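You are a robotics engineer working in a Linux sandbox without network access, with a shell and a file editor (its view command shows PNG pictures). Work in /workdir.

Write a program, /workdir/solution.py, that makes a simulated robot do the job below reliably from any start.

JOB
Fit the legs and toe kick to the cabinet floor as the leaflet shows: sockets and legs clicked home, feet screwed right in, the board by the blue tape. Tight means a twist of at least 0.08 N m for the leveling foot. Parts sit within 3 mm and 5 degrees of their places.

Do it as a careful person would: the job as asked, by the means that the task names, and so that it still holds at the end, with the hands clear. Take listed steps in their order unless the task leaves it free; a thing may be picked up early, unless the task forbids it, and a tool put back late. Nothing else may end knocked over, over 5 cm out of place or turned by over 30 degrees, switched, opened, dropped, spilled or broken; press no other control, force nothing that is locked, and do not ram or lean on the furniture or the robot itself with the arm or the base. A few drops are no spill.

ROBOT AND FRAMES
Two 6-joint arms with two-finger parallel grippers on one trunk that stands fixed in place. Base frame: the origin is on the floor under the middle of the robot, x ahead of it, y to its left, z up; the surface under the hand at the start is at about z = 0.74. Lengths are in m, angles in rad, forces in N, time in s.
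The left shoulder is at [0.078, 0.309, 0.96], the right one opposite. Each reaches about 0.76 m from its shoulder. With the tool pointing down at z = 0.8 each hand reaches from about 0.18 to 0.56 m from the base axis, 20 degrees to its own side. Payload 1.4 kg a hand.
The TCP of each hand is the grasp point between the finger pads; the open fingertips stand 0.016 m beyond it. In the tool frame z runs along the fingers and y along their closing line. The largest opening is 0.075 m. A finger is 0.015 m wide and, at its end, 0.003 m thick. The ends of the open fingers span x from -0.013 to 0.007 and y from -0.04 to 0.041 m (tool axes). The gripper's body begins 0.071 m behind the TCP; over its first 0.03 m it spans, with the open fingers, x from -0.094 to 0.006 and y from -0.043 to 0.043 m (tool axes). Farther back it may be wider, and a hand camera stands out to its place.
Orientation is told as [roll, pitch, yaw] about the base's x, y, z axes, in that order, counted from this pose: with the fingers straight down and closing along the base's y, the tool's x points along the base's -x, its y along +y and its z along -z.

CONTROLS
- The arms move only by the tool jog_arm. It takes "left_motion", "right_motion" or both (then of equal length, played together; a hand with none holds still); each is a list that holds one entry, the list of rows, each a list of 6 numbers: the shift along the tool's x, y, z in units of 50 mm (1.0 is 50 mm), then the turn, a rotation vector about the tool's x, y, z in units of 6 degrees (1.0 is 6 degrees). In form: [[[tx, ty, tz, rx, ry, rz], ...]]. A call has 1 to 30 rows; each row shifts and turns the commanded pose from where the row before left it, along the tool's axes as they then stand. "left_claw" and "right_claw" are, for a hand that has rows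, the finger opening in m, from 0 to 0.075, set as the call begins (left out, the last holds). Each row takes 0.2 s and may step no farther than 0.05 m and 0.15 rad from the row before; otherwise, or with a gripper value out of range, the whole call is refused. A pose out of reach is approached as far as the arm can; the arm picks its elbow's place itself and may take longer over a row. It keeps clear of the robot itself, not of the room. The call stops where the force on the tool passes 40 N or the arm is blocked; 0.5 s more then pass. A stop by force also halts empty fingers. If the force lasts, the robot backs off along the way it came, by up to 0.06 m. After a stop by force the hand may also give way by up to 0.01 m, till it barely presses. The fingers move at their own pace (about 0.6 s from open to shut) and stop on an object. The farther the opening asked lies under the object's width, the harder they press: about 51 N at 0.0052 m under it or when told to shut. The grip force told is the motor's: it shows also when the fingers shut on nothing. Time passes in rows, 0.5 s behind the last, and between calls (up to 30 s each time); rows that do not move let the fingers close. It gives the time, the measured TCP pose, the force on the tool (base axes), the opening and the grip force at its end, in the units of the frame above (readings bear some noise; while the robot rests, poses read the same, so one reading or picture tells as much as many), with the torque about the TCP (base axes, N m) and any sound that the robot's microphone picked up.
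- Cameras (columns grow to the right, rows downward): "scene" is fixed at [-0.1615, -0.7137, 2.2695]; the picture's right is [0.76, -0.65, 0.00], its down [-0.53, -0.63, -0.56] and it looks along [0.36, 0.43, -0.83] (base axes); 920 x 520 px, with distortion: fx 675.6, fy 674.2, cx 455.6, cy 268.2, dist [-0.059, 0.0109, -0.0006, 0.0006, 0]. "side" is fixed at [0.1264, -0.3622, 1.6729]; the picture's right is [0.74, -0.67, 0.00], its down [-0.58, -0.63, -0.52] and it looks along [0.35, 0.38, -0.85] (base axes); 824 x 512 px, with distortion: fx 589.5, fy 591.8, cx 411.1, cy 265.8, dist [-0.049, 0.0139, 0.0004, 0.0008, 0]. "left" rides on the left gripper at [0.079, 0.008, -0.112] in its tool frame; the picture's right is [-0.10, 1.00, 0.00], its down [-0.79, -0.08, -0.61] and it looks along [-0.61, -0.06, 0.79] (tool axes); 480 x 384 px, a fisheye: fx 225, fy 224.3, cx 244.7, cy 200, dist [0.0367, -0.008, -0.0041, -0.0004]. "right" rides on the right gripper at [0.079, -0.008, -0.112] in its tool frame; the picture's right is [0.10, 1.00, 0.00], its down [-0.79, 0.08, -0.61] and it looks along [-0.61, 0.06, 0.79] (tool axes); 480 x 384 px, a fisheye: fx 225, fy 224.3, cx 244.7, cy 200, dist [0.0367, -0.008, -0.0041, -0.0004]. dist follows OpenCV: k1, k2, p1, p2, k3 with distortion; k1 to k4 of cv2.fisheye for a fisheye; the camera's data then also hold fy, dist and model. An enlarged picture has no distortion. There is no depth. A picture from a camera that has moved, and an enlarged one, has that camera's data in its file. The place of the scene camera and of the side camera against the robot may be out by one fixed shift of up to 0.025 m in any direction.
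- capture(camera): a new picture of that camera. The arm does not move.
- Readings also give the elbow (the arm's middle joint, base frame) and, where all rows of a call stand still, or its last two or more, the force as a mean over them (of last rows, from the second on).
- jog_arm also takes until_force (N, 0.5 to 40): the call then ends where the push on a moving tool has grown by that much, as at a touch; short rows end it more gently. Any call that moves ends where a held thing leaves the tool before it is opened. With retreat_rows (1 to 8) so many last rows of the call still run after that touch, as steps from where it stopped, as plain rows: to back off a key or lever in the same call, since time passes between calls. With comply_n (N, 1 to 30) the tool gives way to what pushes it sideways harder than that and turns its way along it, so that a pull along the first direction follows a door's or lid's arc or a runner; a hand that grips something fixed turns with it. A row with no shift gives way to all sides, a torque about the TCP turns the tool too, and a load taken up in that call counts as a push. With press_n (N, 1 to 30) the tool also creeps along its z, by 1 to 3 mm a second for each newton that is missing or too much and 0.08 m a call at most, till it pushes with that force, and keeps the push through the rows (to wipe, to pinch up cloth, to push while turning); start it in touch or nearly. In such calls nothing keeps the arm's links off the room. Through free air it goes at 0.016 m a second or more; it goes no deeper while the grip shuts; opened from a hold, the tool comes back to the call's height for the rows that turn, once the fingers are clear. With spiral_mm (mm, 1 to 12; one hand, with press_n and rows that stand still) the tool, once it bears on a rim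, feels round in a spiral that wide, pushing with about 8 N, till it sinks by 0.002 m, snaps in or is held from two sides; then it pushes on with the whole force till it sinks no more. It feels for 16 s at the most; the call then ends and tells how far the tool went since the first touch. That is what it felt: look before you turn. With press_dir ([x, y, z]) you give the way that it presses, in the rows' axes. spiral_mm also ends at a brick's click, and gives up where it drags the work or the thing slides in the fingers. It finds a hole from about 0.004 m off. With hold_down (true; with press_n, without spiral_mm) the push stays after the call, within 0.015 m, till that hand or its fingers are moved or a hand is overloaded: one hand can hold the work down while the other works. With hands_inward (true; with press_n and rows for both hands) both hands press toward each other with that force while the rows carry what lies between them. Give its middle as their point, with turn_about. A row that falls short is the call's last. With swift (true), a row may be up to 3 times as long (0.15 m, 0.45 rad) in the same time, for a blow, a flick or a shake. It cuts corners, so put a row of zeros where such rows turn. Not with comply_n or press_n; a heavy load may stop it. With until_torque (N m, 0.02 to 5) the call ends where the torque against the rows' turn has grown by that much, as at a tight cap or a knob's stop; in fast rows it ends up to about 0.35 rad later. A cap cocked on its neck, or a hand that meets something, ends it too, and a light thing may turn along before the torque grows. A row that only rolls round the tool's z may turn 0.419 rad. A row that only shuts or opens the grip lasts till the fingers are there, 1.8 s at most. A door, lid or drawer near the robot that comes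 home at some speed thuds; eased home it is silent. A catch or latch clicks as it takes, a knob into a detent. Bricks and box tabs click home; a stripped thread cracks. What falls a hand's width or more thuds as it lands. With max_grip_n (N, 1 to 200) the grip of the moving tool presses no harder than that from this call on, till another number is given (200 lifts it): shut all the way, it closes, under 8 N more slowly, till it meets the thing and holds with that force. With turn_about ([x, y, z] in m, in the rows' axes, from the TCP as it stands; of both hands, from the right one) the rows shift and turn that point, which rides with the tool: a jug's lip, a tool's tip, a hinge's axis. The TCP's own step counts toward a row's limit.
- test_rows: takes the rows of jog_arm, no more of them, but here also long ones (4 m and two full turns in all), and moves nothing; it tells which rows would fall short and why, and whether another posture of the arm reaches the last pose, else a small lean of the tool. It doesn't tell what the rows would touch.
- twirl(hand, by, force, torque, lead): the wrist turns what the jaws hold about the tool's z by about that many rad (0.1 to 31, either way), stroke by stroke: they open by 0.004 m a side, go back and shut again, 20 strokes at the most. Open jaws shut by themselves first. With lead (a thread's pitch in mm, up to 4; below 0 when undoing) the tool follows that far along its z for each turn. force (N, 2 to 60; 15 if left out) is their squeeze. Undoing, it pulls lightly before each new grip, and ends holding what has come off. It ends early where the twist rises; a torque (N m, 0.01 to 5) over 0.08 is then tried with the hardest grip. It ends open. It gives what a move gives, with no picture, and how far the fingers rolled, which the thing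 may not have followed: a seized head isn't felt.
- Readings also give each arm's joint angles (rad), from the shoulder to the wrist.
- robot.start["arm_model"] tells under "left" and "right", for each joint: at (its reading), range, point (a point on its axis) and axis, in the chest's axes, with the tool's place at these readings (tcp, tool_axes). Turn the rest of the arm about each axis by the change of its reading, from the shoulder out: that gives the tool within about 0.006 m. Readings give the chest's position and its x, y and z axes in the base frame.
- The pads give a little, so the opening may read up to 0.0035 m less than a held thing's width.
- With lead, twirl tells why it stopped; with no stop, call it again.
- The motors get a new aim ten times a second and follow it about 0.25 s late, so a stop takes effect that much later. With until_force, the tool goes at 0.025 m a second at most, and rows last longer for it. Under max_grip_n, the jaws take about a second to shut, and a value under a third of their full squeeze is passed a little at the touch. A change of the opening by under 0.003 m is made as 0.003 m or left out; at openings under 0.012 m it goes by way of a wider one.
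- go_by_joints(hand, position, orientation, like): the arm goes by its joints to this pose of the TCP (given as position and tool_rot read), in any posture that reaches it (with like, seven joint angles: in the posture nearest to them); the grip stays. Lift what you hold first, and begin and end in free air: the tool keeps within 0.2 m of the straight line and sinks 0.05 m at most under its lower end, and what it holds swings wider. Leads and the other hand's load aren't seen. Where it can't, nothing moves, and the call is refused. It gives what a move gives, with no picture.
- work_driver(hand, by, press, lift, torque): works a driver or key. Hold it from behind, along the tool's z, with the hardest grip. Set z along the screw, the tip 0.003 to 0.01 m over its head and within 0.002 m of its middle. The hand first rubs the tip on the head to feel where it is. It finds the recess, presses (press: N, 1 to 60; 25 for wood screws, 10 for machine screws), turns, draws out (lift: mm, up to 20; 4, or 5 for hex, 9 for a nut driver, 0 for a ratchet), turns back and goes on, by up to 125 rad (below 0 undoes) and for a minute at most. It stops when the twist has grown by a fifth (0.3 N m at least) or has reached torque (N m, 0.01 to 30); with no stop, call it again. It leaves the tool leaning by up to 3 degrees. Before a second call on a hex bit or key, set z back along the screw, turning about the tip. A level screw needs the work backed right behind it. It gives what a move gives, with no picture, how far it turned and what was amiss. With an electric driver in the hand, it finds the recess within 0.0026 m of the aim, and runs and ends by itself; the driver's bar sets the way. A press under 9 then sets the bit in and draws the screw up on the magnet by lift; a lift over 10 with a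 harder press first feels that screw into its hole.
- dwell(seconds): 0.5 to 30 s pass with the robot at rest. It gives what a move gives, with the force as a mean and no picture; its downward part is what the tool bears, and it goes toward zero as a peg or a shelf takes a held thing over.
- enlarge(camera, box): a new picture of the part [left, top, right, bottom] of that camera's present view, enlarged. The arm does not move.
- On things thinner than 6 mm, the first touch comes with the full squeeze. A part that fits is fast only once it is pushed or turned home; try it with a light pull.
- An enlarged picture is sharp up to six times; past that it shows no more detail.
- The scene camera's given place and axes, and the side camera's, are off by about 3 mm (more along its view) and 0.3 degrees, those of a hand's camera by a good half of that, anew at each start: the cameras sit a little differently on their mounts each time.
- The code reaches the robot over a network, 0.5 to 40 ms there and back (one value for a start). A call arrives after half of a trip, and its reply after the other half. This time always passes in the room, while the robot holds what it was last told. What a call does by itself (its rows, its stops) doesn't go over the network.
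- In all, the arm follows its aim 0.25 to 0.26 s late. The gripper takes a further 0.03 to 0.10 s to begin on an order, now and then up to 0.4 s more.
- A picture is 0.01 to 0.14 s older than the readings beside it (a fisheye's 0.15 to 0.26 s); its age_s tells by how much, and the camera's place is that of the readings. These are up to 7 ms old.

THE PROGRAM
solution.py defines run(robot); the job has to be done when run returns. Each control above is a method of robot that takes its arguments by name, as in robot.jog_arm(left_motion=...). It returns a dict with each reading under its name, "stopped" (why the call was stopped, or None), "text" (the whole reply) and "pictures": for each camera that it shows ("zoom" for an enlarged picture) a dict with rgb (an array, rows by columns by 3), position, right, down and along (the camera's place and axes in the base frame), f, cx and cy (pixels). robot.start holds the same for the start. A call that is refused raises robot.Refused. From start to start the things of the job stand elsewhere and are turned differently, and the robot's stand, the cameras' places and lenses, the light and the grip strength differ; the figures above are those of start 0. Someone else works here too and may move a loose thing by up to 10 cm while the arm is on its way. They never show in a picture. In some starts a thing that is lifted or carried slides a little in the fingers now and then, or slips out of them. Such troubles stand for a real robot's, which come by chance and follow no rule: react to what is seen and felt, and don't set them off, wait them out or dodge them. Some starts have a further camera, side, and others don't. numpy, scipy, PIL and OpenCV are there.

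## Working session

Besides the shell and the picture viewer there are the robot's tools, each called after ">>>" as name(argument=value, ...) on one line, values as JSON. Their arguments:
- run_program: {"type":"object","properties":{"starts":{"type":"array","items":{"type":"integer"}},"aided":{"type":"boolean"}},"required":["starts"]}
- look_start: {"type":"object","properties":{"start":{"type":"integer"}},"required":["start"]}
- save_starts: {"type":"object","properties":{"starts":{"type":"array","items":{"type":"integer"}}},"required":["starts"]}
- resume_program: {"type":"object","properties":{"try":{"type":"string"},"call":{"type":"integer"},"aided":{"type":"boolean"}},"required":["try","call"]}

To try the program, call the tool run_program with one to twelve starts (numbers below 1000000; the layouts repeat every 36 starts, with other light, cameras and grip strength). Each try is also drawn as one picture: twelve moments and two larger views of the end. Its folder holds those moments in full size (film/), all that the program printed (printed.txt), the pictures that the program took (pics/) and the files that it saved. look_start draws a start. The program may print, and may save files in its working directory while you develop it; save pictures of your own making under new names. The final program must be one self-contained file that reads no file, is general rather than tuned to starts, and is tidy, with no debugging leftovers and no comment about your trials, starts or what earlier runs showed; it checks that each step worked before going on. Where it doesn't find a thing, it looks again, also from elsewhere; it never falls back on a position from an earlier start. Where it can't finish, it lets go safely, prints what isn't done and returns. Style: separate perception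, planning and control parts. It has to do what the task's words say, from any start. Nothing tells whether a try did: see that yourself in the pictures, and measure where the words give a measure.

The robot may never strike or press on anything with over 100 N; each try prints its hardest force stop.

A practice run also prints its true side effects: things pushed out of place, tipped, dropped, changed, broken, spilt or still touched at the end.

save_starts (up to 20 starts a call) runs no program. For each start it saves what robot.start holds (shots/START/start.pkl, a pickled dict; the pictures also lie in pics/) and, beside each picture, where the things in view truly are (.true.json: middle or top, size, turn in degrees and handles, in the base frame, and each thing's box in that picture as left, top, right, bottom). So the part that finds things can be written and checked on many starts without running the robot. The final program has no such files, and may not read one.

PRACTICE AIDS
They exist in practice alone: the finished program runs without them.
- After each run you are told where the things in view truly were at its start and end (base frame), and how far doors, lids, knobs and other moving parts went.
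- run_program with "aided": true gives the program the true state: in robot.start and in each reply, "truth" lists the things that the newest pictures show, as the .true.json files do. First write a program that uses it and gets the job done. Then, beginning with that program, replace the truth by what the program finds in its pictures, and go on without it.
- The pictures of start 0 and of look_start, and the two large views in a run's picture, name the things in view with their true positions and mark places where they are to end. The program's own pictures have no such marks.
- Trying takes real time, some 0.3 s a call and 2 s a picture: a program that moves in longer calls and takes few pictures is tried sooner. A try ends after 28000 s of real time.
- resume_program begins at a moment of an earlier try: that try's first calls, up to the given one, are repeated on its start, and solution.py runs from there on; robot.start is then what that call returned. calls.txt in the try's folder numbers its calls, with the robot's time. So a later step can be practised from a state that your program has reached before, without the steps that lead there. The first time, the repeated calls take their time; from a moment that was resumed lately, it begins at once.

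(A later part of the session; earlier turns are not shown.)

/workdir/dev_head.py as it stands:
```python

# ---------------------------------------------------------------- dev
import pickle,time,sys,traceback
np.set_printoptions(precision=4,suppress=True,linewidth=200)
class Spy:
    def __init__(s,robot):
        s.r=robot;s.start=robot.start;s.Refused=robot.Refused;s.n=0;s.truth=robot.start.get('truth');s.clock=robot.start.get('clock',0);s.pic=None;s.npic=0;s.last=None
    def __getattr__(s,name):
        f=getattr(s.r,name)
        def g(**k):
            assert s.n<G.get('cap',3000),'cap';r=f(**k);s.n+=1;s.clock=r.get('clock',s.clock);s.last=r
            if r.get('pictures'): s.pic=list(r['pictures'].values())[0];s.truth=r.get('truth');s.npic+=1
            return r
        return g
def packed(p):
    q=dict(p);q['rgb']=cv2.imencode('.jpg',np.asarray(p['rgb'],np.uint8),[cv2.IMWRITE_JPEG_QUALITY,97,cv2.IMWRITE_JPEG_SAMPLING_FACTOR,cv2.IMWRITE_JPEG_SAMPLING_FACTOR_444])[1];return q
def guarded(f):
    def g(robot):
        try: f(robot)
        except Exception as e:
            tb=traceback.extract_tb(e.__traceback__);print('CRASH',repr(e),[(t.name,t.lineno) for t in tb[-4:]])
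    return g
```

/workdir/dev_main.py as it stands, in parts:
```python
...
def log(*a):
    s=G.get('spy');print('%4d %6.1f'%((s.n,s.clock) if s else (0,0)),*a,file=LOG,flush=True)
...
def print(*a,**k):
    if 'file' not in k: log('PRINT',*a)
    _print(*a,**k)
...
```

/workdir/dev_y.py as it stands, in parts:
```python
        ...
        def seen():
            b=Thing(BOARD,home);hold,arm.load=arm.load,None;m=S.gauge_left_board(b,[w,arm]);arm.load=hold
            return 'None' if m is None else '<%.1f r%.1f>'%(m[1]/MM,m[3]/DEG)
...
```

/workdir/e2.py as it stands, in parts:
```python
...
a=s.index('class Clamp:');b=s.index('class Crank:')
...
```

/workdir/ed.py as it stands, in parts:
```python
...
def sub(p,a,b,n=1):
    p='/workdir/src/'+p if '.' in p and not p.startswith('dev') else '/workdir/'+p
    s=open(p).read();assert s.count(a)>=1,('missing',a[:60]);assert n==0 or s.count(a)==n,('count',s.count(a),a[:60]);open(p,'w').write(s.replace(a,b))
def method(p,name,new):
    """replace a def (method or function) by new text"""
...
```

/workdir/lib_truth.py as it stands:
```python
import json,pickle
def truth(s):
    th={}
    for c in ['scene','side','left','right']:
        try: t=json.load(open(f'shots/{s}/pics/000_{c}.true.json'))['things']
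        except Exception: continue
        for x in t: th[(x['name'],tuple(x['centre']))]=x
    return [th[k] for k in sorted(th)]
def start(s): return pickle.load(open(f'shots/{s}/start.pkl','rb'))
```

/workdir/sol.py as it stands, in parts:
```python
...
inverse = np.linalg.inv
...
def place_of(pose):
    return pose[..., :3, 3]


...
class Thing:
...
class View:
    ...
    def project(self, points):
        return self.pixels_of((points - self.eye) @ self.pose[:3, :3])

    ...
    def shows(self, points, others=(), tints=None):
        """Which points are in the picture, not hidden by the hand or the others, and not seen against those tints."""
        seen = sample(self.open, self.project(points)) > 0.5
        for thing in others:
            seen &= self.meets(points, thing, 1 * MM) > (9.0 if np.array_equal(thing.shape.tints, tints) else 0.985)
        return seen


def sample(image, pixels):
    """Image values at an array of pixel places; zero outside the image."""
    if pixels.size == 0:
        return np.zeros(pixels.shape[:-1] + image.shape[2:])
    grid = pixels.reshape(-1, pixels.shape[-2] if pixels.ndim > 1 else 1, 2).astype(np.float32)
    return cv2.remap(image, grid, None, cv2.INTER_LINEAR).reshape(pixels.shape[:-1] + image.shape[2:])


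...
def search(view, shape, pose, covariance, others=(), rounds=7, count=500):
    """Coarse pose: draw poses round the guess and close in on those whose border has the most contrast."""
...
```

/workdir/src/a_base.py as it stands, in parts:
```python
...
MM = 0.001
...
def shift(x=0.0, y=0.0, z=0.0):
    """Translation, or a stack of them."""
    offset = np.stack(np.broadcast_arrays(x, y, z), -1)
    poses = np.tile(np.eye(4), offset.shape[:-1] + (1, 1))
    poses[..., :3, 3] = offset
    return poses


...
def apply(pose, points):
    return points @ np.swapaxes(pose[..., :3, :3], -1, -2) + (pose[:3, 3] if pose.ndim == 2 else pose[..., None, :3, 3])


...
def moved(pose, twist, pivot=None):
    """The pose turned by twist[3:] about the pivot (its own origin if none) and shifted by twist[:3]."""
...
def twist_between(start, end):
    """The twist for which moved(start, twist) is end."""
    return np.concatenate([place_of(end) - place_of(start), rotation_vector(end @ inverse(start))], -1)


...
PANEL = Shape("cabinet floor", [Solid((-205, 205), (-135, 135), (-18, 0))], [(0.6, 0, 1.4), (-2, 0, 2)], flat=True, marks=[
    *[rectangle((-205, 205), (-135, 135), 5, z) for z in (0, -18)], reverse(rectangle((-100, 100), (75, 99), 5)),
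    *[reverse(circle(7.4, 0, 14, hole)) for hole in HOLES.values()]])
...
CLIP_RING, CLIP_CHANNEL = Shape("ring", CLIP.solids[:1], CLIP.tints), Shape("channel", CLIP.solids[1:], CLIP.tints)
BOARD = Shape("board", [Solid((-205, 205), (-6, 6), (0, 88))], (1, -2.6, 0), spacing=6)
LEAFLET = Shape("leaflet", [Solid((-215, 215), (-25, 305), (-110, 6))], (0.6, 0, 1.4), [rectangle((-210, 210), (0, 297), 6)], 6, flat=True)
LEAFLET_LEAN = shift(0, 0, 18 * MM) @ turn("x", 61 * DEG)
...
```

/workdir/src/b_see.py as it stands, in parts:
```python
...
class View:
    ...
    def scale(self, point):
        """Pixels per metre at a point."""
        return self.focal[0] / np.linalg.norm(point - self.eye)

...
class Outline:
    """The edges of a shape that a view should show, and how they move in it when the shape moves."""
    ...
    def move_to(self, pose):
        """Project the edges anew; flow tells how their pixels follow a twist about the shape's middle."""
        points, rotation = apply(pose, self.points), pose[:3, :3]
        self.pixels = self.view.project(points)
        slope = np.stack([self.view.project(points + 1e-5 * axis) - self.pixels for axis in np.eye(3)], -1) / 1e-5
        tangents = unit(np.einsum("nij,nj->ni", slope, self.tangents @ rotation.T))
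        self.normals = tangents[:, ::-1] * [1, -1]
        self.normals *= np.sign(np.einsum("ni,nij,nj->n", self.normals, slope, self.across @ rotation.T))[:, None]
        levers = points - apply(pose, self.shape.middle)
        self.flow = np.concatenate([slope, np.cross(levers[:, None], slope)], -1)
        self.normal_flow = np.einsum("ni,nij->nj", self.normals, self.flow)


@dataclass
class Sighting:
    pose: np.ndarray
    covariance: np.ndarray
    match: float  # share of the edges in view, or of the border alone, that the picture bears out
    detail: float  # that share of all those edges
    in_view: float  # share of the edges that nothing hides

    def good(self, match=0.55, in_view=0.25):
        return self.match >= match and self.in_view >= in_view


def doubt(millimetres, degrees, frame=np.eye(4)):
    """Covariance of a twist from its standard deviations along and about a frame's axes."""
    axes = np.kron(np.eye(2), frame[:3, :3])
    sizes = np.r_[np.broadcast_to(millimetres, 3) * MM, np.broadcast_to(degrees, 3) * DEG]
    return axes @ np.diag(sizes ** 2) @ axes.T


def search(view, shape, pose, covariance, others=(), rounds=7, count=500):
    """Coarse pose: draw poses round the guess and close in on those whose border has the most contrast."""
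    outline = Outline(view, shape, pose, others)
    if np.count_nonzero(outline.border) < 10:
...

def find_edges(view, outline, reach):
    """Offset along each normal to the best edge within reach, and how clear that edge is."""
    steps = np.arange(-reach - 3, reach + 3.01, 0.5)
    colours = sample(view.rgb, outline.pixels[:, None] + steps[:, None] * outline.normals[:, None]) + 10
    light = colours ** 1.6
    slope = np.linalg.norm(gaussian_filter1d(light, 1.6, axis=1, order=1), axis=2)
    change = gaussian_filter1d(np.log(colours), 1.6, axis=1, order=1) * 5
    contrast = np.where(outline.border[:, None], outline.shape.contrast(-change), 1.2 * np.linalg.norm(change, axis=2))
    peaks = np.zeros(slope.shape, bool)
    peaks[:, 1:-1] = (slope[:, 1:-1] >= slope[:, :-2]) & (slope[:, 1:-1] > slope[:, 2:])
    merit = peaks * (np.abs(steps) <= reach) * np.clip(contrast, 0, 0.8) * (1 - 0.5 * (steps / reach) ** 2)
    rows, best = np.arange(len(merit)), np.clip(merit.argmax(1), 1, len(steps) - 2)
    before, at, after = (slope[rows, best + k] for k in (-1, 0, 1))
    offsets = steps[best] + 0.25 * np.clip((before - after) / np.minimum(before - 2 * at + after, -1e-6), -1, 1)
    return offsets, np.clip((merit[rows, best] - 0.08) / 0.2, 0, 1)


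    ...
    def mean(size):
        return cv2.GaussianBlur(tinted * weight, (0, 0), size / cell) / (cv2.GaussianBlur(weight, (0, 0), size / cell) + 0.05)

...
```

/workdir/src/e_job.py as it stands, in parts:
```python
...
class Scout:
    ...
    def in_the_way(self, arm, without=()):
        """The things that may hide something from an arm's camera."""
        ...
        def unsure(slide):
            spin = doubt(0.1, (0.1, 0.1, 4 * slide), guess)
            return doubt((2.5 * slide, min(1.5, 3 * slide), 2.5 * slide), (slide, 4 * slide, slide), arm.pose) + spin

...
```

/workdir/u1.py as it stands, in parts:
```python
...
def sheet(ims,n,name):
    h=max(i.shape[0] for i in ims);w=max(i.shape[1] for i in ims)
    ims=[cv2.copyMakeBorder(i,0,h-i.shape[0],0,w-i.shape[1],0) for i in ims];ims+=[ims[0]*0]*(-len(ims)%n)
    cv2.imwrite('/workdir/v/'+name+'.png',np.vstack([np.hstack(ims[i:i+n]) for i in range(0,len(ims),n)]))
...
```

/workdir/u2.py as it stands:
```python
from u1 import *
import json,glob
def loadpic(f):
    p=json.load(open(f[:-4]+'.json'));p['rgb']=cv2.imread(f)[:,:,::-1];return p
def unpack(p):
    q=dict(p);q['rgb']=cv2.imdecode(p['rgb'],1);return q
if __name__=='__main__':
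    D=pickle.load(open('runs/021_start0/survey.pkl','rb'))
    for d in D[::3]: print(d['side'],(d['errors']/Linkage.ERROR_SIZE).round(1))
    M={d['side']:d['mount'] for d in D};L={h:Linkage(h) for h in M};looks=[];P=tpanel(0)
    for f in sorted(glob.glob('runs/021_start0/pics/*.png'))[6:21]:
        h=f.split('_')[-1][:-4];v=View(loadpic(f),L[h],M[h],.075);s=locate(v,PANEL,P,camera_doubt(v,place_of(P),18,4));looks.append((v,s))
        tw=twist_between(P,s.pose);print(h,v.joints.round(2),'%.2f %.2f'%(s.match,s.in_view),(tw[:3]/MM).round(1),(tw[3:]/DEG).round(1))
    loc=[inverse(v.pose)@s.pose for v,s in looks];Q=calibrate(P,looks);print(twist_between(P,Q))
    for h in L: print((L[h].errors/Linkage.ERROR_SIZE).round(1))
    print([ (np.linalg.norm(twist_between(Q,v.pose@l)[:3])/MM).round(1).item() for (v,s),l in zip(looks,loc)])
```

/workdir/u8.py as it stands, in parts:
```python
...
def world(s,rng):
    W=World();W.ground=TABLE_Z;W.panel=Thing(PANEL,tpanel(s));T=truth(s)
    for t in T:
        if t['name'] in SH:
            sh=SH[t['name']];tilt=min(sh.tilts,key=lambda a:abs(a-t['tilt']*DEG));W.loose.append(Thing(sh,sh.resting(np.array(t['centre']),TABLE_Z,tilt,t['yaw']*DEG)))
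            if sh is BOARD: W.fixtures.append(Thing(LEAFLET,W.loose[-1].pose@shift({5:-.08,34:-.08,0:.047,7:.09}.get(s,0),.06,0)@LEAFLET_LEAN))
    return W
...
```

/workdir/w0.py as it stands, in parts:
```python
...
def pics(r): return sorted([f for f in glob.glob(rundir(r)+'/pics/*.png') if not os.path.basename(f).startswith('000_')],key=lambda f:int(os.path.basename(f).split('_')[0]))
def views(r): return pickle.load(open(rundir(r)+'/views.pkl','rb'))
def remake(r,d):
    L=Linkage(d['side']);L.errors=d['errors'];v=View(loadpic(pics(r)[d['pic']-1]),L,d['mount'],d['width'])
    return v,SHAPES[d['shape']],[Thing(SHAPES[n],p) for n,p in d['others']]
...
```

```bash
cd /workdir; cat u1.py | head -40; cat > b1.py <<'E'
# dataset of board gauge events
from w0 import *
import re
EV=[]
for rd in sorted(glob.glob('runs/052_*')+glob.glob('runs/044_*')+glob.glob('runs/039_*')):
    r=os.path.basename(rd)
    if not os.path.exists(rd+'/views.pkl') or len(pics(r))<10: continue
    V=views(r);cur=[]
    for l in open(rd+'/log.txt'):
        m=re.search(r'see #(\d+) board',l)
        if m:
            if int(m[1]) not in cur: cur.append(int(m[1]))
            continue
        m=re.search(r'(\w+) > .*T:board\[(\S+) (\S+) (\S+)\] t(\d+) y(\S+)',l)
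        if m and cur:
            EV.append(dict(run=r,n=int(l.split()[0]),kind=m[1],pics=cur,c=np.array([float(x) for x in m.group(2,3,4)]),tilt=int(m[5]),yaw=float(m[6]),line=l));cur=[]
        elif 'Setback' in l and cur:
            EV.append(dict(run=r,n=int(l.split()[0]),kind='fail',pics=cur,c=None,line=l));cur=[]
        elif ' > ' not in l and 'see' not in l: cur=[]
pickle.dump(EV,open('bev.pkl','wb'))
import collections
print(collections.Counter((e['run'][:3],e['kind'],len(e['pics'])) for e in EV))
E
OMP_NUM_THREADS=1 python b1.py
```

```text
from sol import *
import pickle,time
from lib_truth import *
np.set_printoptions(precision=4,suppress=True,linewidth=200)
def tool_pose(r,h):
    T=np.eye(4);T[:3,:3]=Rotation.from_euler('xyz',r[h+'_tool_rot']).as_matrix();T=T@FINGERS_DOWN;T[:3,3]=r[h+'_position'];return T
def cam_pose(p):
    T=np.eye(4);T[:3,:3]=Rotation.from_matrix(np.c_[p['right'],p['down'],p['along']]).as_matrix();T[:3,3]=p['position'];return T
def mkview(p,r,h,L=None):
    L=L or Linkage(h);T=tool_pose(r,h);return View(p,L,inverse(T)@cam_pose(p),r[h+"_width"])
def draw(v,items,k=1):
    im=cv2.resize(v.rgb[:,:,::-1].astype(np.uint8),None,fx=k,fy=k,interpolation=cv2.INTER_CUBIC)
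    cs,_=cv2.findContours(cv2.resize((v.open>0).astype(np.uint8),None,fx=k,fy=k,interpolation=cv2.INTER_NEAREST),cv2.RETR_LIST,cv2.CHAIN_APPROX_NONE);cv2.drawContours(im,cs,-1,(255,128,0),1)
    for sh,T,oth in items:
        o=Outline(v,sh,T,oth)
        for u,b in zip(o.pixels,o.border): cv2.circle(im,tuple((((u+.5)*k-.5)*16).astype(int).tolist()),14,(0,255,0) if b else (0,255,255),-1,cv2.LINE_AA,4)
    return im
def sheet(ims,n,name):
    h=max(i.shape[0] for i in ims);w=max(i.shape[1] for i in ims)
    ims=[cv2.copyMakeBorder(i,0,h-i.shape[0],0,w-i.shape[1],0) for i in ims];ims+=[ims[0]*0]*(-len(ims)%n)
    cv2.imwrite('/workdir/v/'+name+'.png',np.vstack([np.hstack(ims[i:i+n]) for i in range(0,len(ims),n)]))
def tpanel(s):
    f=[t for t in truth(s) if t['name']=='cabinet floor'][0];return shift(*f['centre'][:2],PANEL_Z)@turn('z',f['yaw']*DEG)
if __name__=='__main__':
    L=pickle.load(open('runs/007_start4/log.pkl','rb'));ims=[]
    for h,pc,Rc,r,p in L:
        v=mkview(p,r,h);g=tpanel(4);t=time.time()
        s=locate(v,PANEL,g,camera_doubt(v,place_of(g),15,3.5));tw=twist_between(g,s.pose)
        print(h,'%.2f %.2f'%(s.match,s.in_view),(tw[:3]/MM).round(1),(tw[3:]/DEG).round(1),(np.sqrt(np.diag(s.covariance))/np.r_[[MM]*3,[DEG]*3]).round(2),'%.2fs'%(time.time()-t),(v.joints-np.array(r[h+'_joint angles'])[[0,1,3,4,5,6]]).round(3).__abs__().max())
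        ims.append(draw(v,[(PANEL,s.pose,())]))
    sheet(ims[::3][:12],4,'a')
Counter({('044', 'gauge_held_board', 2): 125, ('052', 'gauge_held_board', 2): 78, ('039', 'gauge_held_board', 2): 45, ('052', 'find_board', 3): 19, ('052', 'gauge_left_board', 4): 18, ('039', 'find_board', 1): 15, ('044', 'find_board', 1): 12, ('052', 'find_board', 1): 11, ('044', 'find_board', 3): 8, ('052', 'fail', 3): 7, ('052', 'fail', 2): 7, ('052', 'find_board', 4): 2, ('052', 'fail', 1): 1})
```

```bash
cd /workdir; cat > b2.py <<'E'
from w0 import *
EV=pickle.load(open('bev.pkl','rb'));_V={}
def vs(r):
    if r not in _V: _V[r]=views(r)
    return _V[r]
def load(e,ks=None):
    out=[]
    for k in ks or e['pics']:
        ds=[d for d in vs(e['run']) if d['pic']==k];b=[d for d in ds if d['shape']=='board'][0];P=[d for d in ds if d['shape']=='cabinet floor'][-1]['pose']
        v,_,oth=remake(e['run'],b);I=inverse(P);v.pose=I@v.pose;v.eye=place_of(v.pose)
        v.others=[Thing(o.shape,I@o.pose) for o in oth];v.guess=I@b['guess'];v.cov=b['cov'];v.P=P;v.k=k;out.append(v)
    return out
def white(v):
    g=np.stack(np.meshgrid(np.linspace(-.19,.19,20),np.linspace(-.12,.06,10),[0.]),-1).reshape(-1,3)
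    g=g[v.shows(g,v.others)]
    return np.median(sample(v.log,v.project(g)),0) if len(g)>5 else np.percentile(v.log.reshape(-1,3),90,0)
if __name__=='__main__':
    ims=[];seen=set()
    for e in EV:
        if e['kind']=='gauge_left_board' and e['run'] not in seen:
            seen.add(e['run'])
            for v in load(e)[:2]:
                L=cv2.GaussianBlur(v.log,(0,0),.8)-white(v);rg=L[...,0]-L[...,1];gb=L[...,1]-L[...,2]
                f=lambda a:cv2.resize(a,(300,240) if a.shape[1]==480 else (240,240),interpolation=cv2.INTER_AREA)
                ims+=[f(v.rgb[:,:,::-1].astype(np.uint8)),f(cv2.applyColorMap(np.clip(rg*400+30,0,255).astype(np.uint8),cv2.COLORMAP_TURBO)),f(cv2.applyColorMap(np.clip((rg-.5*gb)*600+60,0,255).astype(np.uint8),cv2.COLORMAP_TURBO))]
    sheet(ims[:36],6,'a')
E
OMP_NUM_THREADS=1 python b2.py
```

```text
(no output)
```

View /workdir/v/a.png

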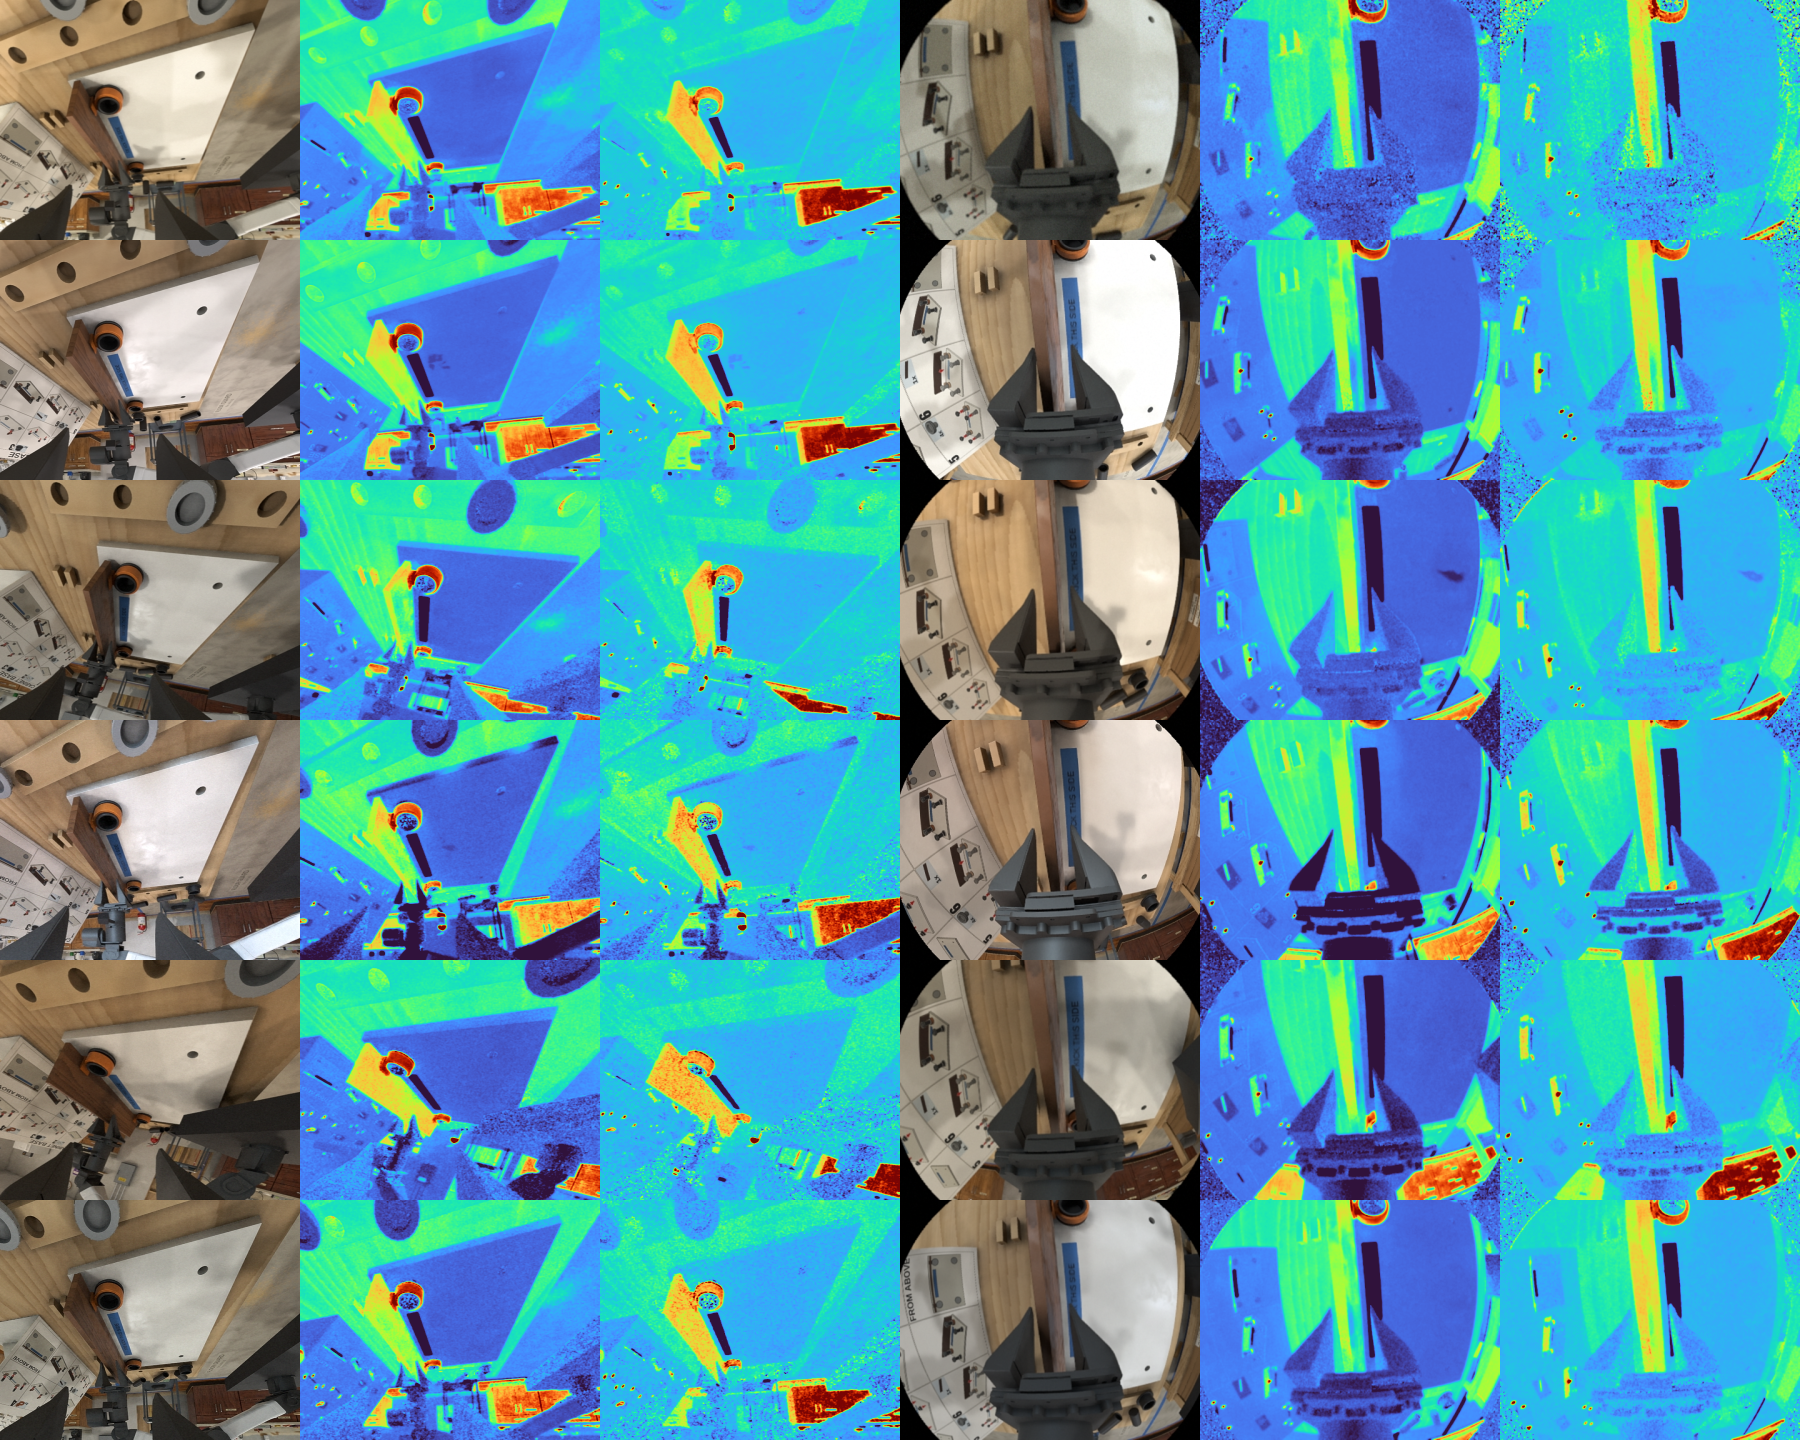

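```bash
cd /workdir; cp -r src src_bak12; grep -n "search(\|refine(\|locate(\|locate_board(" src/*.py dev_main.py dev_head.py mock.py | cut -c1-190; cat ed.py
```

```text
src/b_see.py:171:def search(view, shape, pose, covariance, others=(), rounds=7, count=500):
src/b_see.py:218:def refine(view, shape, pose, guess, covariance, others=()):
src/b_see.py:241:def locate(view, shape, guess, covariance, others=()):
src/b_see.py:243:    starts = [search(view, shape, guess, covariance, others)[0], guess]
src/b_see.py:244:    sightings = [refine(view, shape, starts[0], guess, covariance, others)]
src/b_see.py:246:        starts[0] = search(view, shape, guess, 2 * covariance, others, rounds=9, count=1200)[0]
src/b_see.py:247:        sightings += [refine(view, shape, start, guess, covariance, others) for start in starts]
src/b_see.py:251:def locate_board(view, guess, covariance, others):
src/b_see.py:253:    best, random = locate(view, BOARD, guess, covariance, others), np.random.default_rng(0)
src/b_see.py:256:            start = search(view, BOARD, moved(guess, twist, apply(guess, BOARD.middle)), covariance, others, rounds=9)[0]
src/b_see.py:257:            other = refine(view, BOARD, start, guess, covariance, others)
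src/b_see.py:332:        trials = [(*search(view, shape, guess, aim_doubt + doubt((spread, spread, 1), (1.5, 1.5, 18)), others, count=300 + 600 // count), guess)
src/b_see.py:337:                sighting = refine(view, shape, pose, guess, aim_doubt + doubt((6, 6, 1), (2, 2, 10)), others)
src/b_see.py:352:        trials = [search(view, shape, guess, aim_doubt + doubt((10, 10, 3), 12), others, count=250) for guess in guesses]
src/b_see.py:354:            sighting = locate(view, shape, pose, doubt(4, 8), others)
src/b_see.py:393:        pose, score = search(view, CLIP_CHANNEL, guess, unsure, others, rounds=5, count=160)
src/b_see.py:396:    sighting = refine(view, CLIP_CHANNEL, pose, pose, unsure, others)
src/e_job.py:63:                sightings = [locate(view, PANEL, guess, camera_doubt(view, place_of(guess), 15, 3) + doubt(8, 1.5))
src/e_job.py:83:                    sighting = locate(view, PANEL, panel.pose, unsure)
src/e_job.py:111:            sighting = locate(view, PANEL, guess, unsure, others)
src/e_job.py:141:                    sighting = locate_board(view, panel @ shift(*spot), unsure, others)
src/e_job.py:161:            best = max((locate(view, LEAFLET, frame @ shift(x, 0.06, 0) @ LEAFLET_LEAN, unsure, [board]) for x in np.arange(-0.16, 0.17, 0.04)),
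src/e_job.py:206:            sighting = locate(zoom, shape, guess, doubt((1.5, 1.5, 5), (3, 3, 12)), others)
src/e_job.py:241:        sighting = locate(view, shape, thing.pose, unsure, others)
src/e_job.py:280:        best = refine(view, shape, guess, guess, unsure(0.12 if margin else 0.6), others)
src/e_job.py:285:                other = locate(view, shape, guess, unsure(slide), others)
src/e_job.py:295:        sighting = locate(view, thing.shape, thing.pose, unsure, self.in_the_way(arm, [thing]))
src/e_job.py:309:            closer = refine(zoom, PANEL, panel.pose, panel.pose, panel.covariance, self.in_the_way(arm))
src/e_job.py:363:            sighting = locate_board(view, self.world.panel.pose @ local, unsure, self.in_the_way(eye, [board]))
dev_main.py:82:def locate(view,shape,guess,cov,others=()):
dev_main.py:83:    s=_locate(view,shape,guess,cov,others)
dev_main.py:130:            v=s.arm.view();W=job.world;g=W.panel.pose;x=_locate(v,PANEL,g,camera_doubt(v,place_of(g),5,1.5),job.scout.in_the_way(s.arm))
import re
def sub(p,a,b,n=1):
    p='/workdir/src/'+p if '.' in p and not p.startswith('dev') else '/workdir/'+p
    s=open(p).read();assert s.count(a)>=1,('missing',a[:60]);assert n==0 or s.count(a)==n,('count',s.count(a),a[:60]);open(p,'w').write(s.replace(a,b))
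def method(p,name,new):
    """replace a def (method or function) by new text"""
    p='/workdir/src/'+p;L=open(p).read().split('\n')
    idx=[i for i,l in enumerate(L) if re.match(r'\s*def %s\('%name,l)];assert len(idx)==1,(name,idx)
    i=idx[0];ind=len(L[i])-len(L[i].lstrip());j=i+1
    while j<len(L) and (not L[j].strip() or len(L[j])-len(L[j].lstrip())>ind): j+=1
    while not L[j-1].strip(): j-=1
    while L[i-1].strip().startswith('@'): i-=1
    if not new.strip(): j+=1
    L[i:j]=new.strip('\n').split('\n') if new.strip() else [];open(p,'w').write('\n'.join(L))
```

```bash
cd /workdir; cat > e2.py <<'E'
from ed import *
import re
sub('b_see.py','''        self.normal_flow = np.einsum("ni,nij->nj", self.normals, self.flow)
''','''        self.normal_flow = np.einsum("ni,nij->nj", self.normals, self.flow)
        self.scale = self.view.scale(apply(pose, self.shape.middle))

    @cached_property
    def tinted(self):
        return self.view.log @ self.shape.tints.T

    def contrasts(self, twists):
        """The mean contrast along the border after each twist, taken over a width that suits their spread."""
        used, view = np.flatnonzero(self.border), self.view
        used = used[::1 + len(used) // 160]
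        reaches = np.maximum(np.array([1.3, self.shape.spacing * (4.8 if self.shape.flat else 1.6)]) * MM * self.scale, [1.5, 2.0])
        reach = np.clip(0.7 * np.sqrt(np.mean((twists @ self.normal_flow[used].T) ** 2)), *reaches)
        image = np.atleast_3d(cv2.blur(self.tinted, (2 * int(0.7 * reach) + 1,) * 2))
        pixels = self.pixels[used] + (twists @ self.flow[used].reshape(-1, 6).T).reshape(len(twists), -1, 2)
        inner, outer = pixels - reach * self.normals[used], pixels + reach * self.normals[used]
        contrast = np.tanh(1.3 * (sample(image, inner) - sample(image, outer)).max(-1))
        return (contrast * sample(view.open, inner) * sample(view.open, outer)).mean(1)


def outlines_in(looks, shape, pose):
    """A shape's outline in each view that shows enough of it. Looks are views, each with the things that may hide it there."""
    outlines = (Outline(view, shape, pose, others) for view, others in looks.items())
    return [outline for outline in outlines if np.count_nonzero(outline.border) >= 10]
''')
method('b_see.py','search','''
def search(looks, shape, pose, covariance, rounds=7, count=500):
    """Coarse pose: draw poses round the guess and close in on those whose border has the most contrast."""
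    outlines, random = outlines_in(looks, shape, pose), np.random.default_rng(0)
    information, spread, total, best = inverse(covariance), 2.0 * covariance, np.zeros(6), 0.0
    for _ in range(rounds if outlines else 0):
        twists = random.standard_normal((count, 6)) @ np.linalg.cholesky(spread).T
        twists[0] = 0
        scores = np.mean([outline.contrasts(twists) for outline in outlines], 0)
        order = np.argsort(0.004 * np.einsum("ni,ij,nj->n", twists + total, information, twists + total) - scores)
        elite = twists[order[:count // 16]]
        step, best = elite[:len(elite) // 3].mean(0), scores[order[0]]
        spread = 1.3 * (elite - step).T @ (elite - step) / len(elite) + 0.04 * spread
        pose, total = moved(pose, step, apply(pose, shape.middle)), total + step
        for outline in outlines:
            outline.move_to(pose)
    return pose, float(best)
''')
method('b_see.py','refine','''
def refine(looks, shape, pose, guess, covariance):
    """Exact pose: fit the shape's edges to those of the pictures, starting near them."""
    information, centred = inverse(covariance), shift(*shape.middle)

    def edges(outline, width):
        """For each point: its offset from the picture's edge and its flow, both in grains; its clearness, its weight and its kind."""
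        grain = max(0.6, 0.35 * MM * outline.scale)
        offsets, clear = find_edges(outline.view, outline, round(2 * width * grain) + 1)
        trust = clear * np.where(outline.border, 1, 0.6) / (1 + clear.sum() / (40 if shape.flat else 12))  # neighbouring points err alike
        return offsets / grain, outline.normal_flow / grain, clear, trust, outline.points[:, 2] == 0 if shape.flat else outline.border

    for width in (4.0, 2.5, 1.6, 1.0, 1.0):
        outlines = outlines_in(looks, shape, pose)
        if not outlines:
            return Sighting(guess, covariance, 0.0, 0.0, 0.0)
        offsets, flow, clear, trust, plain = map(np.concatenate, zip(*(edges(outline, width) for outline in outlines)))
        strayed, twist = twist_between(guess @ centred, pose @ centred), np.zeros(6)
        for _ in range(4):
            weights = trust / (1 + ((offsets - flow @ twist) / width) ** 2) ** 2
            normal = flow.T @ (flow * weights[:, None]) + information
            twist = np.linalg.solve(normal, flow.T @ (weights * offsets) - information @ strayed)
        pose = moved(pose, twist, apply(pose, shape.middle))
    hits, expected = (np.abs(offsets - flow @ twist) < 1.6) & (clear > 0.4), sum(outline.expected for outline in outlines)
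    return Sighting(pose, inverse(normal), max(hits[plain].sum() / max(plain.sum(), 1), hits.mean()), hits.mean(), len(hits) / expected)
''')
method('b_see.py','locate','''
def locate(looks, shape, guess, covariance):
    """Where a thing is that should be near the guess."""
    starts = [search(looks, shape, guess, covariance)[0], guess]
    sightings = [refine(looks, shape, starts[0], guess, covariance)]
    if sightings[0].detail < 0.97 if shape.flat else sightings[0].match < 0.85:
        starts[0] = search(looks, shape, guess, 2 * covariance, rounds=9, count=1200)[0]
        sightings += [refine(looks, shape, start, guess, covariance) for start in starts]
    return max(sightings, key=lambda sighting: (sighting.match + sighting.detail) * min(sighting.in_view, 0.5) ** 0.3)
''')
method('b_see.py','locate_board','''
def locate_board(looks, guess, covariance):
    """Like locate; but since some of the board's long edges fit in many places, a middling fit is tried anew from round about."""
    best, random = locate(looks, BOARD, guess, covariance), np.random.default_rng(0)
    for twist in random.multivariate_normal(np.zeros(6), 2 * covariance, 6):
        if best.match < 0.85:
            start = search(looks, BOARD, moved(guess, twist, apply(guess, BOARD.middle)), covariance, rounds=9)[0]
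            other = refine(looks, BOARD, start, guess, covariance)
            best = other if other.match > best.match + 0.05 else best
    return best
''')
sub('b_see.py','def find_edges(view, outline, reach):','def find_edges(outline, reach):')
sub('b_see.py','colours = sample(view.rgb, outline.pixels[:, None]','colours = sample(outline.view.rgb, outline.pixels[:, None]')
sub('b_see.py','find_edges(outline.view, outline,','find_edges(outline,')
for a,b in [('search(view, shape, guess, aim_doubt + doubt((spread, spread, 1), (1.5, 1.5, 18)), others, count','search({view: others}, shape, guess, aim_doubt + doubt((spread, spread, 1), (1.5, 1.5, 18)), count'),
 ('refine(view, shape, pose, guess, aim_doubt + doubt((6, 6, 1), (2, 2, 10)), others)','refine({view: others}, shape, pose, guess, aim_doubt + doubt((6, 6, 1), (2, 2, 10)))'),
 ('search(view, shape, guess, aim_doubt + doubt((10, 10, 3), 12), others, count','search({view: others}, shape, guess, aim_doubt + doubt((10, 10, 3), 12), count'),
 ('locate(view, shape, pose, doubt(4, 8), others)','locate({view: others}, shape, pose, doubt(4, 8))'),
 ('search(view, CLIP_CHANNEL, guess, unsure, others, rounds','search({view: others}, CLIP_CHANNEL, guess, unsure, rounds'),
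 ('refine(view, CLIP_CHANNEL, pose, pose, unsure, others)','refine({view: others}, CLIP_CHANNEL, pose, pose, unsure)')]: sub('b_see.py',a,b)
for a,b in [('locate(view, PANEL, guess, camera_doubt','locate({view: []}, PANEL, guess, camera_doubt'),
 ('locate(view, PANEL, panel.pose, unsure)','locate({view: []}, PANEL, panel.pose, unsure)'),
 ('locate(view, PANEL, guess, unsure, others)','locate({view: others}, PANEL, guess, unsure)'),
 ('locate_board(view, panel @ shift(*spot), unsure, others)','locate_board({view: others}, panel @ shift(*spot), unsure)'),
 ('locate(view, LEAFLET, frame @ shift(x, 0.06, 0) @ LEAFLET_LEAN, unsure, [board])','locate({view: [board]}, LEAFLET, frame @ shift(x, 0.06, 0) @ LEAFLET_LEAN, unsure)'),
 ('locate(zoom, shape, guess, doubt((1.5, 1.5, 5), (3, 3, 12)), others)','locate({zoom: others}, shape, guess, doubt((1.5, 1.5, 5), (3, 3, 12)))'),
 ('locate(view, shape, thing.pose, unsure, others)','locate({view: others}, shape, thing.pose, unsure)'),
 ('refine(view, shape, guess, guess, unsure(0.12 if margin else 0.6), others)','refine({view: others}, shape, guess, guess, unsure(0.12 if margin else 0.6))'),
 ('locate(view, shape, guess, unsure(slide), others)','locate({view: others}, shape, guess, unsure(slide))'),
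 ('locate(view, thing.shape, thing.pose, unsure, self.in_the_way(arm, [thing]))','locate({view: self.in_the_way(arm, [thing])}, thing.shape, thing.pose, unsure)'),
 ('refine(zoom, PANEL, panel.pose, panel.pose, panel.covariance, self.in_the_way(arm))','refine({zoom: self.in_the_way(arm)}, PANEL, panel.pose, panel.pose, panel.covariance)'),
 ('locate_board(view, self.world.panel.pose @ local, unsure, self.in_the_way(eye, [board]))','locate_board({view: self.in_the_way(eye, [board])}, self.world.panel.pose @ local, unsure)')]: sub('e_job.py',a,b)
E
python e2.py; sed -n 1,22p src/a_base.py; sed -n 318,450p src/b_see.py
```

```text
"""Fit four sockets, two clips, four legs, four feet and the toe kick board to a cabinet floor.

The file has five parts: geometry and models, perception, planning, control, and the job itself.
Lengths are in metres and angles in radians; a pose is a 4 x 4 matrix in the base frame.
"""
import itertools
from contextlib import contextmanager, suppress
from dataclasses import dataclass

import cv2
import numpy as np
from scipy.ndimage import gaussian_filter1d
from scipy.optimize import least_squares
from scipy.spatial.transform import Rotation

# ======================================================================================
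# Geometry and models
# ======================================================================================

MM = 0.001
DEG = np.pi / 180
UP = np.array([0.0, 0.0, 1.0])
    return [pose for _, pose in sorted(found, key=lambda item: -item[0])[:3 * count:3]]


def blobs(view, shape, middle, span, known):
    """Places within span of the middle where something of a shape's colour stands out, the clearest first."""
    cell, height = 4 * MM, TABLE_Z + 22 * MM
    xs, ys = (np.arange(centre - span, centre + span, cell) for centre in middle[:2])
    cells = np.stack(np.broadcast_arrays(xs[None], ys[:, None], height), -1).reshape(-1, 3)
    tinted, weight = from_above(view, view.log @ shape.tints.mean(0), xs, ys, height)
    for thing in known:
        weight *= np.isinf(view.meets(cells, thing, 4 * MM)).reshape(weight.shape)

    def mean(size):
        return cv2.GaussianBlur(tinted * weight, (0, 0), size / cell) / (cv2.GaussianBlur(weight, (0, 0), size / cell) + 0.05)

    response = (mean(13 * MM) - mean(45 * MM)) * cv2.GaussianBlur(weight, (0, 0), 8 * MM / cell)
    rows, columns = np.nonzero((response > 0.2) & (response == cv2.dilate(response, np.ones((9, 9)))))
    order = np.argsort(-response[rows, columns])
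    return [np.array([xs[column], ys[row], height]) for row, column in zip(rows[order], columns[order])]


def identify(view, shapes, spot, support, others, least=0.62):
    """Which of the shapes rests near the spot, and how; None if none of them matches that well."""
    found, aim_doubt = [], camera_doubt(view, spot, 3, 0.6)
    for shape, rest in [(shape, rest) for shape in shapes for rest in shape.rests]:
        tilt = lean_of(rest)
        count = 1 if shape.round and abs(np.sin(tilt)) < 0.1 else 8
        guesses = [shape.resting(spot, support, rest, k * (1 if shape is LEG else 2) * np.pi / count) for k in range(count)]
        trials = [(*search({view: others}, shape, guess, aim_doubt + doubt((spread, spread, 1), (1.5, 1.5, 18)), count=300 + 600 // count), guess)
                  for guess in guesses for spread in ((12, 4) if count == 1 else (12,))]
        for pose, score, guess in sorted(trials, key=lambda trial: -trial[1])[:2]:
            if score > 0.3:
                guess = moved(guess, twist_between(guess, pose) * [1, 1, 0, 0, 0, 1])
                sighting = refine({view: others}, shape, pose, guess, aim_doubt + doubt((6, 6, 1), (2, 2, 10)))
                likely = 0.15 * (tilt == 0 and shape.round) - 0.1 * (tilt > 3)
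                if sighting.match > 0.5 and has_colour(view, shape, sighting.pose, others):
                    found.append((sighting.match + 0.5 * sighting.detail + likely, sighting, shape))
    _, sighting, shape = max(found, key=lambda item: item[0], default=(0, None, None))
    return Thing(shape, sighting.pose, shape is not LEG) if found and sighting.good(max(least, 1.42 - sighting.in_view), 0.55) else None


def identify_askew(view, shapes, spot, support, others):
    """The like for a part that leans on something, in any attitude at all."""
    found, aim_doubt = [], camera_doubt(view, spot, 3, 0.6)
    for shape in shapes:
        guesses = [shape.resting(spot, support, turn("y", tilt * DEG) @ turn("z", spin * DEG), yaw * DEG)
                   for tilt in range(15, 180, 30) for yaw in np.linspace(0, 360, 3 + int(9 * np.sin(tilt * DEG)), endpoint=False)
                   for spin in range(0, 360, 360 if shape.round else 45)]
        trials = [search({view: others}, shape, guess, aim_doubt + doubt((10, 10, 3), 12), count=250) for guess in guesses]
        for pose, _ in sorted(trials, key=lambda trial: -trial[1])[:12]:
            sighting = locate({view: others}, shape, pose, doubt(4, 8))
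            if sighting.good(0.75, 0.6) and has_colour(view, shape, sighting.pose, others):
                found.append((sighting.match + sighting.detail, Thing(shape, sighting.pose, shape is not LEG)))
    return max(found, key=lambda item: item[0], default=(0, None))[1]


def has_colour(view, shape, pose, others):
    """Whether the inside of a shape's outline has that shape's colour, nearly all the way round."""
    outline = Outline(view, shape, pose, others)
    if np.count_nonzero(outline.border) < 10:
        return False
    pixels, across = outline.pixels[outline.border], outline.normals[outline.border] * 2 * MM * view.scale(place_of(pose))
    change = sample(view.log, pixels - across) - sample(view.log, pixels + across)
    least, usual = np.percentile(shape.contrast(change), [25, 50])
    brighter, on_wood = np.median(change.mean(1)), np.median(change[:, 2] - change[:, 0]) > 0.15
    if shape is FOOT:
        return least > (0.45 if on_wood else 0.25) and usual < 3 and (-0.3 if on_wood else -0.75) < brighter < 0.6
    return least > 0.28 and usual > 0.45 and (shape is CLIP or brighter < -0.22)


def tell_ends(view, leg, others):
    """Settle which way round a leg is, if the view shows whether one of its ends is open."""
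    upper = apply(inverse(leg.pose), view.eye)[2] > 40 * MM
    end = (leg.pose if upper else leg.pose @ LEG_FLIPPED) @ shift(0, 0, 80 * MM)
    bore = apply(end, np.vstack([circle(radius, 0, 12)[:, :3] for radius in (3, 6, 8.5)]))
    rim = apply(end, circle(13.3, 0, 24)[:, :3])
    if unit(view.eye - place_of(end)) @ end[:3, 2] > 0.25 and view.shows(np.vstack([bore, rim]), others).mean() > 0.9:
        grey = view.log.mean(2)
        depth = np.median(sample(grey, view.project(rim))) - np.percentile(sample(grey, view.project(bore)), 30)
        if depth > 0.3 or abs(depth) < 0.12:
            leg.pose = leg.pose if upper == (depth > 0.3) else leg.pose @ LEG_FLIPPED
            leg.ends_known = True


def find_channel(view, home, others):
    """The pose of a fitted clip that may be turned any way from its home; None if its channel is hidden."""
    others, trials = [*others, Thing(CLIP_RING, home)], []
    for guess in home @ turn("z", np.arange(0, 360, 20) * DEG):
        unsure = pivot_doubt(guess[:3, :3] @ CLIP_CHANNEL.middle, 1.0, (0.3, 0.3, 8))
        pose, score = search({view: others}, CLIP_CHANNEL, guess, unsure, rounds=5, count=160)
        trials.append(((score - 0.3) * np.count_nonzero(Outline(view, CLIP_CHANNEL, pose, others).border), pose, unsure))
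    _, pose, unsure = max(trials, key=lambda trial: trial[0])
    sighting = refine({view: others}, CLIP_CHANNEL, pose, pose, unsure)
    return home @ turn("z", yaw_of(inverse(home) @ sighting.pose)) if sighting.good(0.45, 0.3) else None


def calibrate(panel_pose, looks):
    """Fit the arms' errors and the panel's pose to (view, sighting of the panel) pairs; returns that pose."""
    linkages = list(dict.fromkeys(view.linkage for view, _ in looks))
    seen = []
    for view, sighting in looks:
        lever = carried(place_of(sighting.pose) - place_of(view.linkage.true_pose(view.joints)))
        play = lever @ view.linkage.jacobian(view.joints) * 0.15 * DEG
        weight = inverse(np.linalg.cholesky(sighting.covariance + play @ play.T + doubt(0.5, 0.05)))
        seen.append((view, inverse(view.pose) @ sighting.pose, weight))

    def panel_at(values):
        return shift(values[0], values[1], 0) @ level(panel_pose, PANEL_Z) @ turn("z", values[2])

    def misses(values):
        for linkage, errors in zip(linkages, values[3:].reshape(len(linkages), -1)):
            linkage.errors = errors * Linkage.ERROR_SIZE
        usual = [place_of(linkage.true_pose(Linkage.USUAL) - linkage.forward(Linkage.USUAL)) / (5 * MM) for linkage in linkages]
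        return np.concatenate([values[3:]] + usual + [
            weight @ twist_between(panel_at(values), view.linkage.camera_pose(view.joints, view.mount) @ local)
            for view, local, weight in seen])

    start = np.concatenate([np.zeros(3)] + [linkage.errors / Linkage.ERROR_SIZE for linkage in linkages])
    best = least_squares(misses, start, loss="cauchy", f_scale=3.0, x_scale="jac", max_nfev=25).x
    misses(best)
    for (view, sighting), (_, local, _) in zip(looks, seen):
        view.update_pose()
        sighting.pose = view.pose @ local
    return panel_at(best)


def find_rack(panel, sockets):
    """The pose of the strip in which the sockets stand: along the line that most of them are on, beside the panel."""
    spots = [apply(inverse(panel.pose), thing.middle)[:2] for thing in sockets if lean_of(thing.pose) < 0.1]
    best = 0, None
    for first, second in itertools.permutations([spot for spot in spots if abs(spot[0]) < 0.3], 2):
        along = unit(second - first)
        votes = sum(abs((spot - first) @ [along[1], -along[0]]) < 4 * MM for spot in spots)
```

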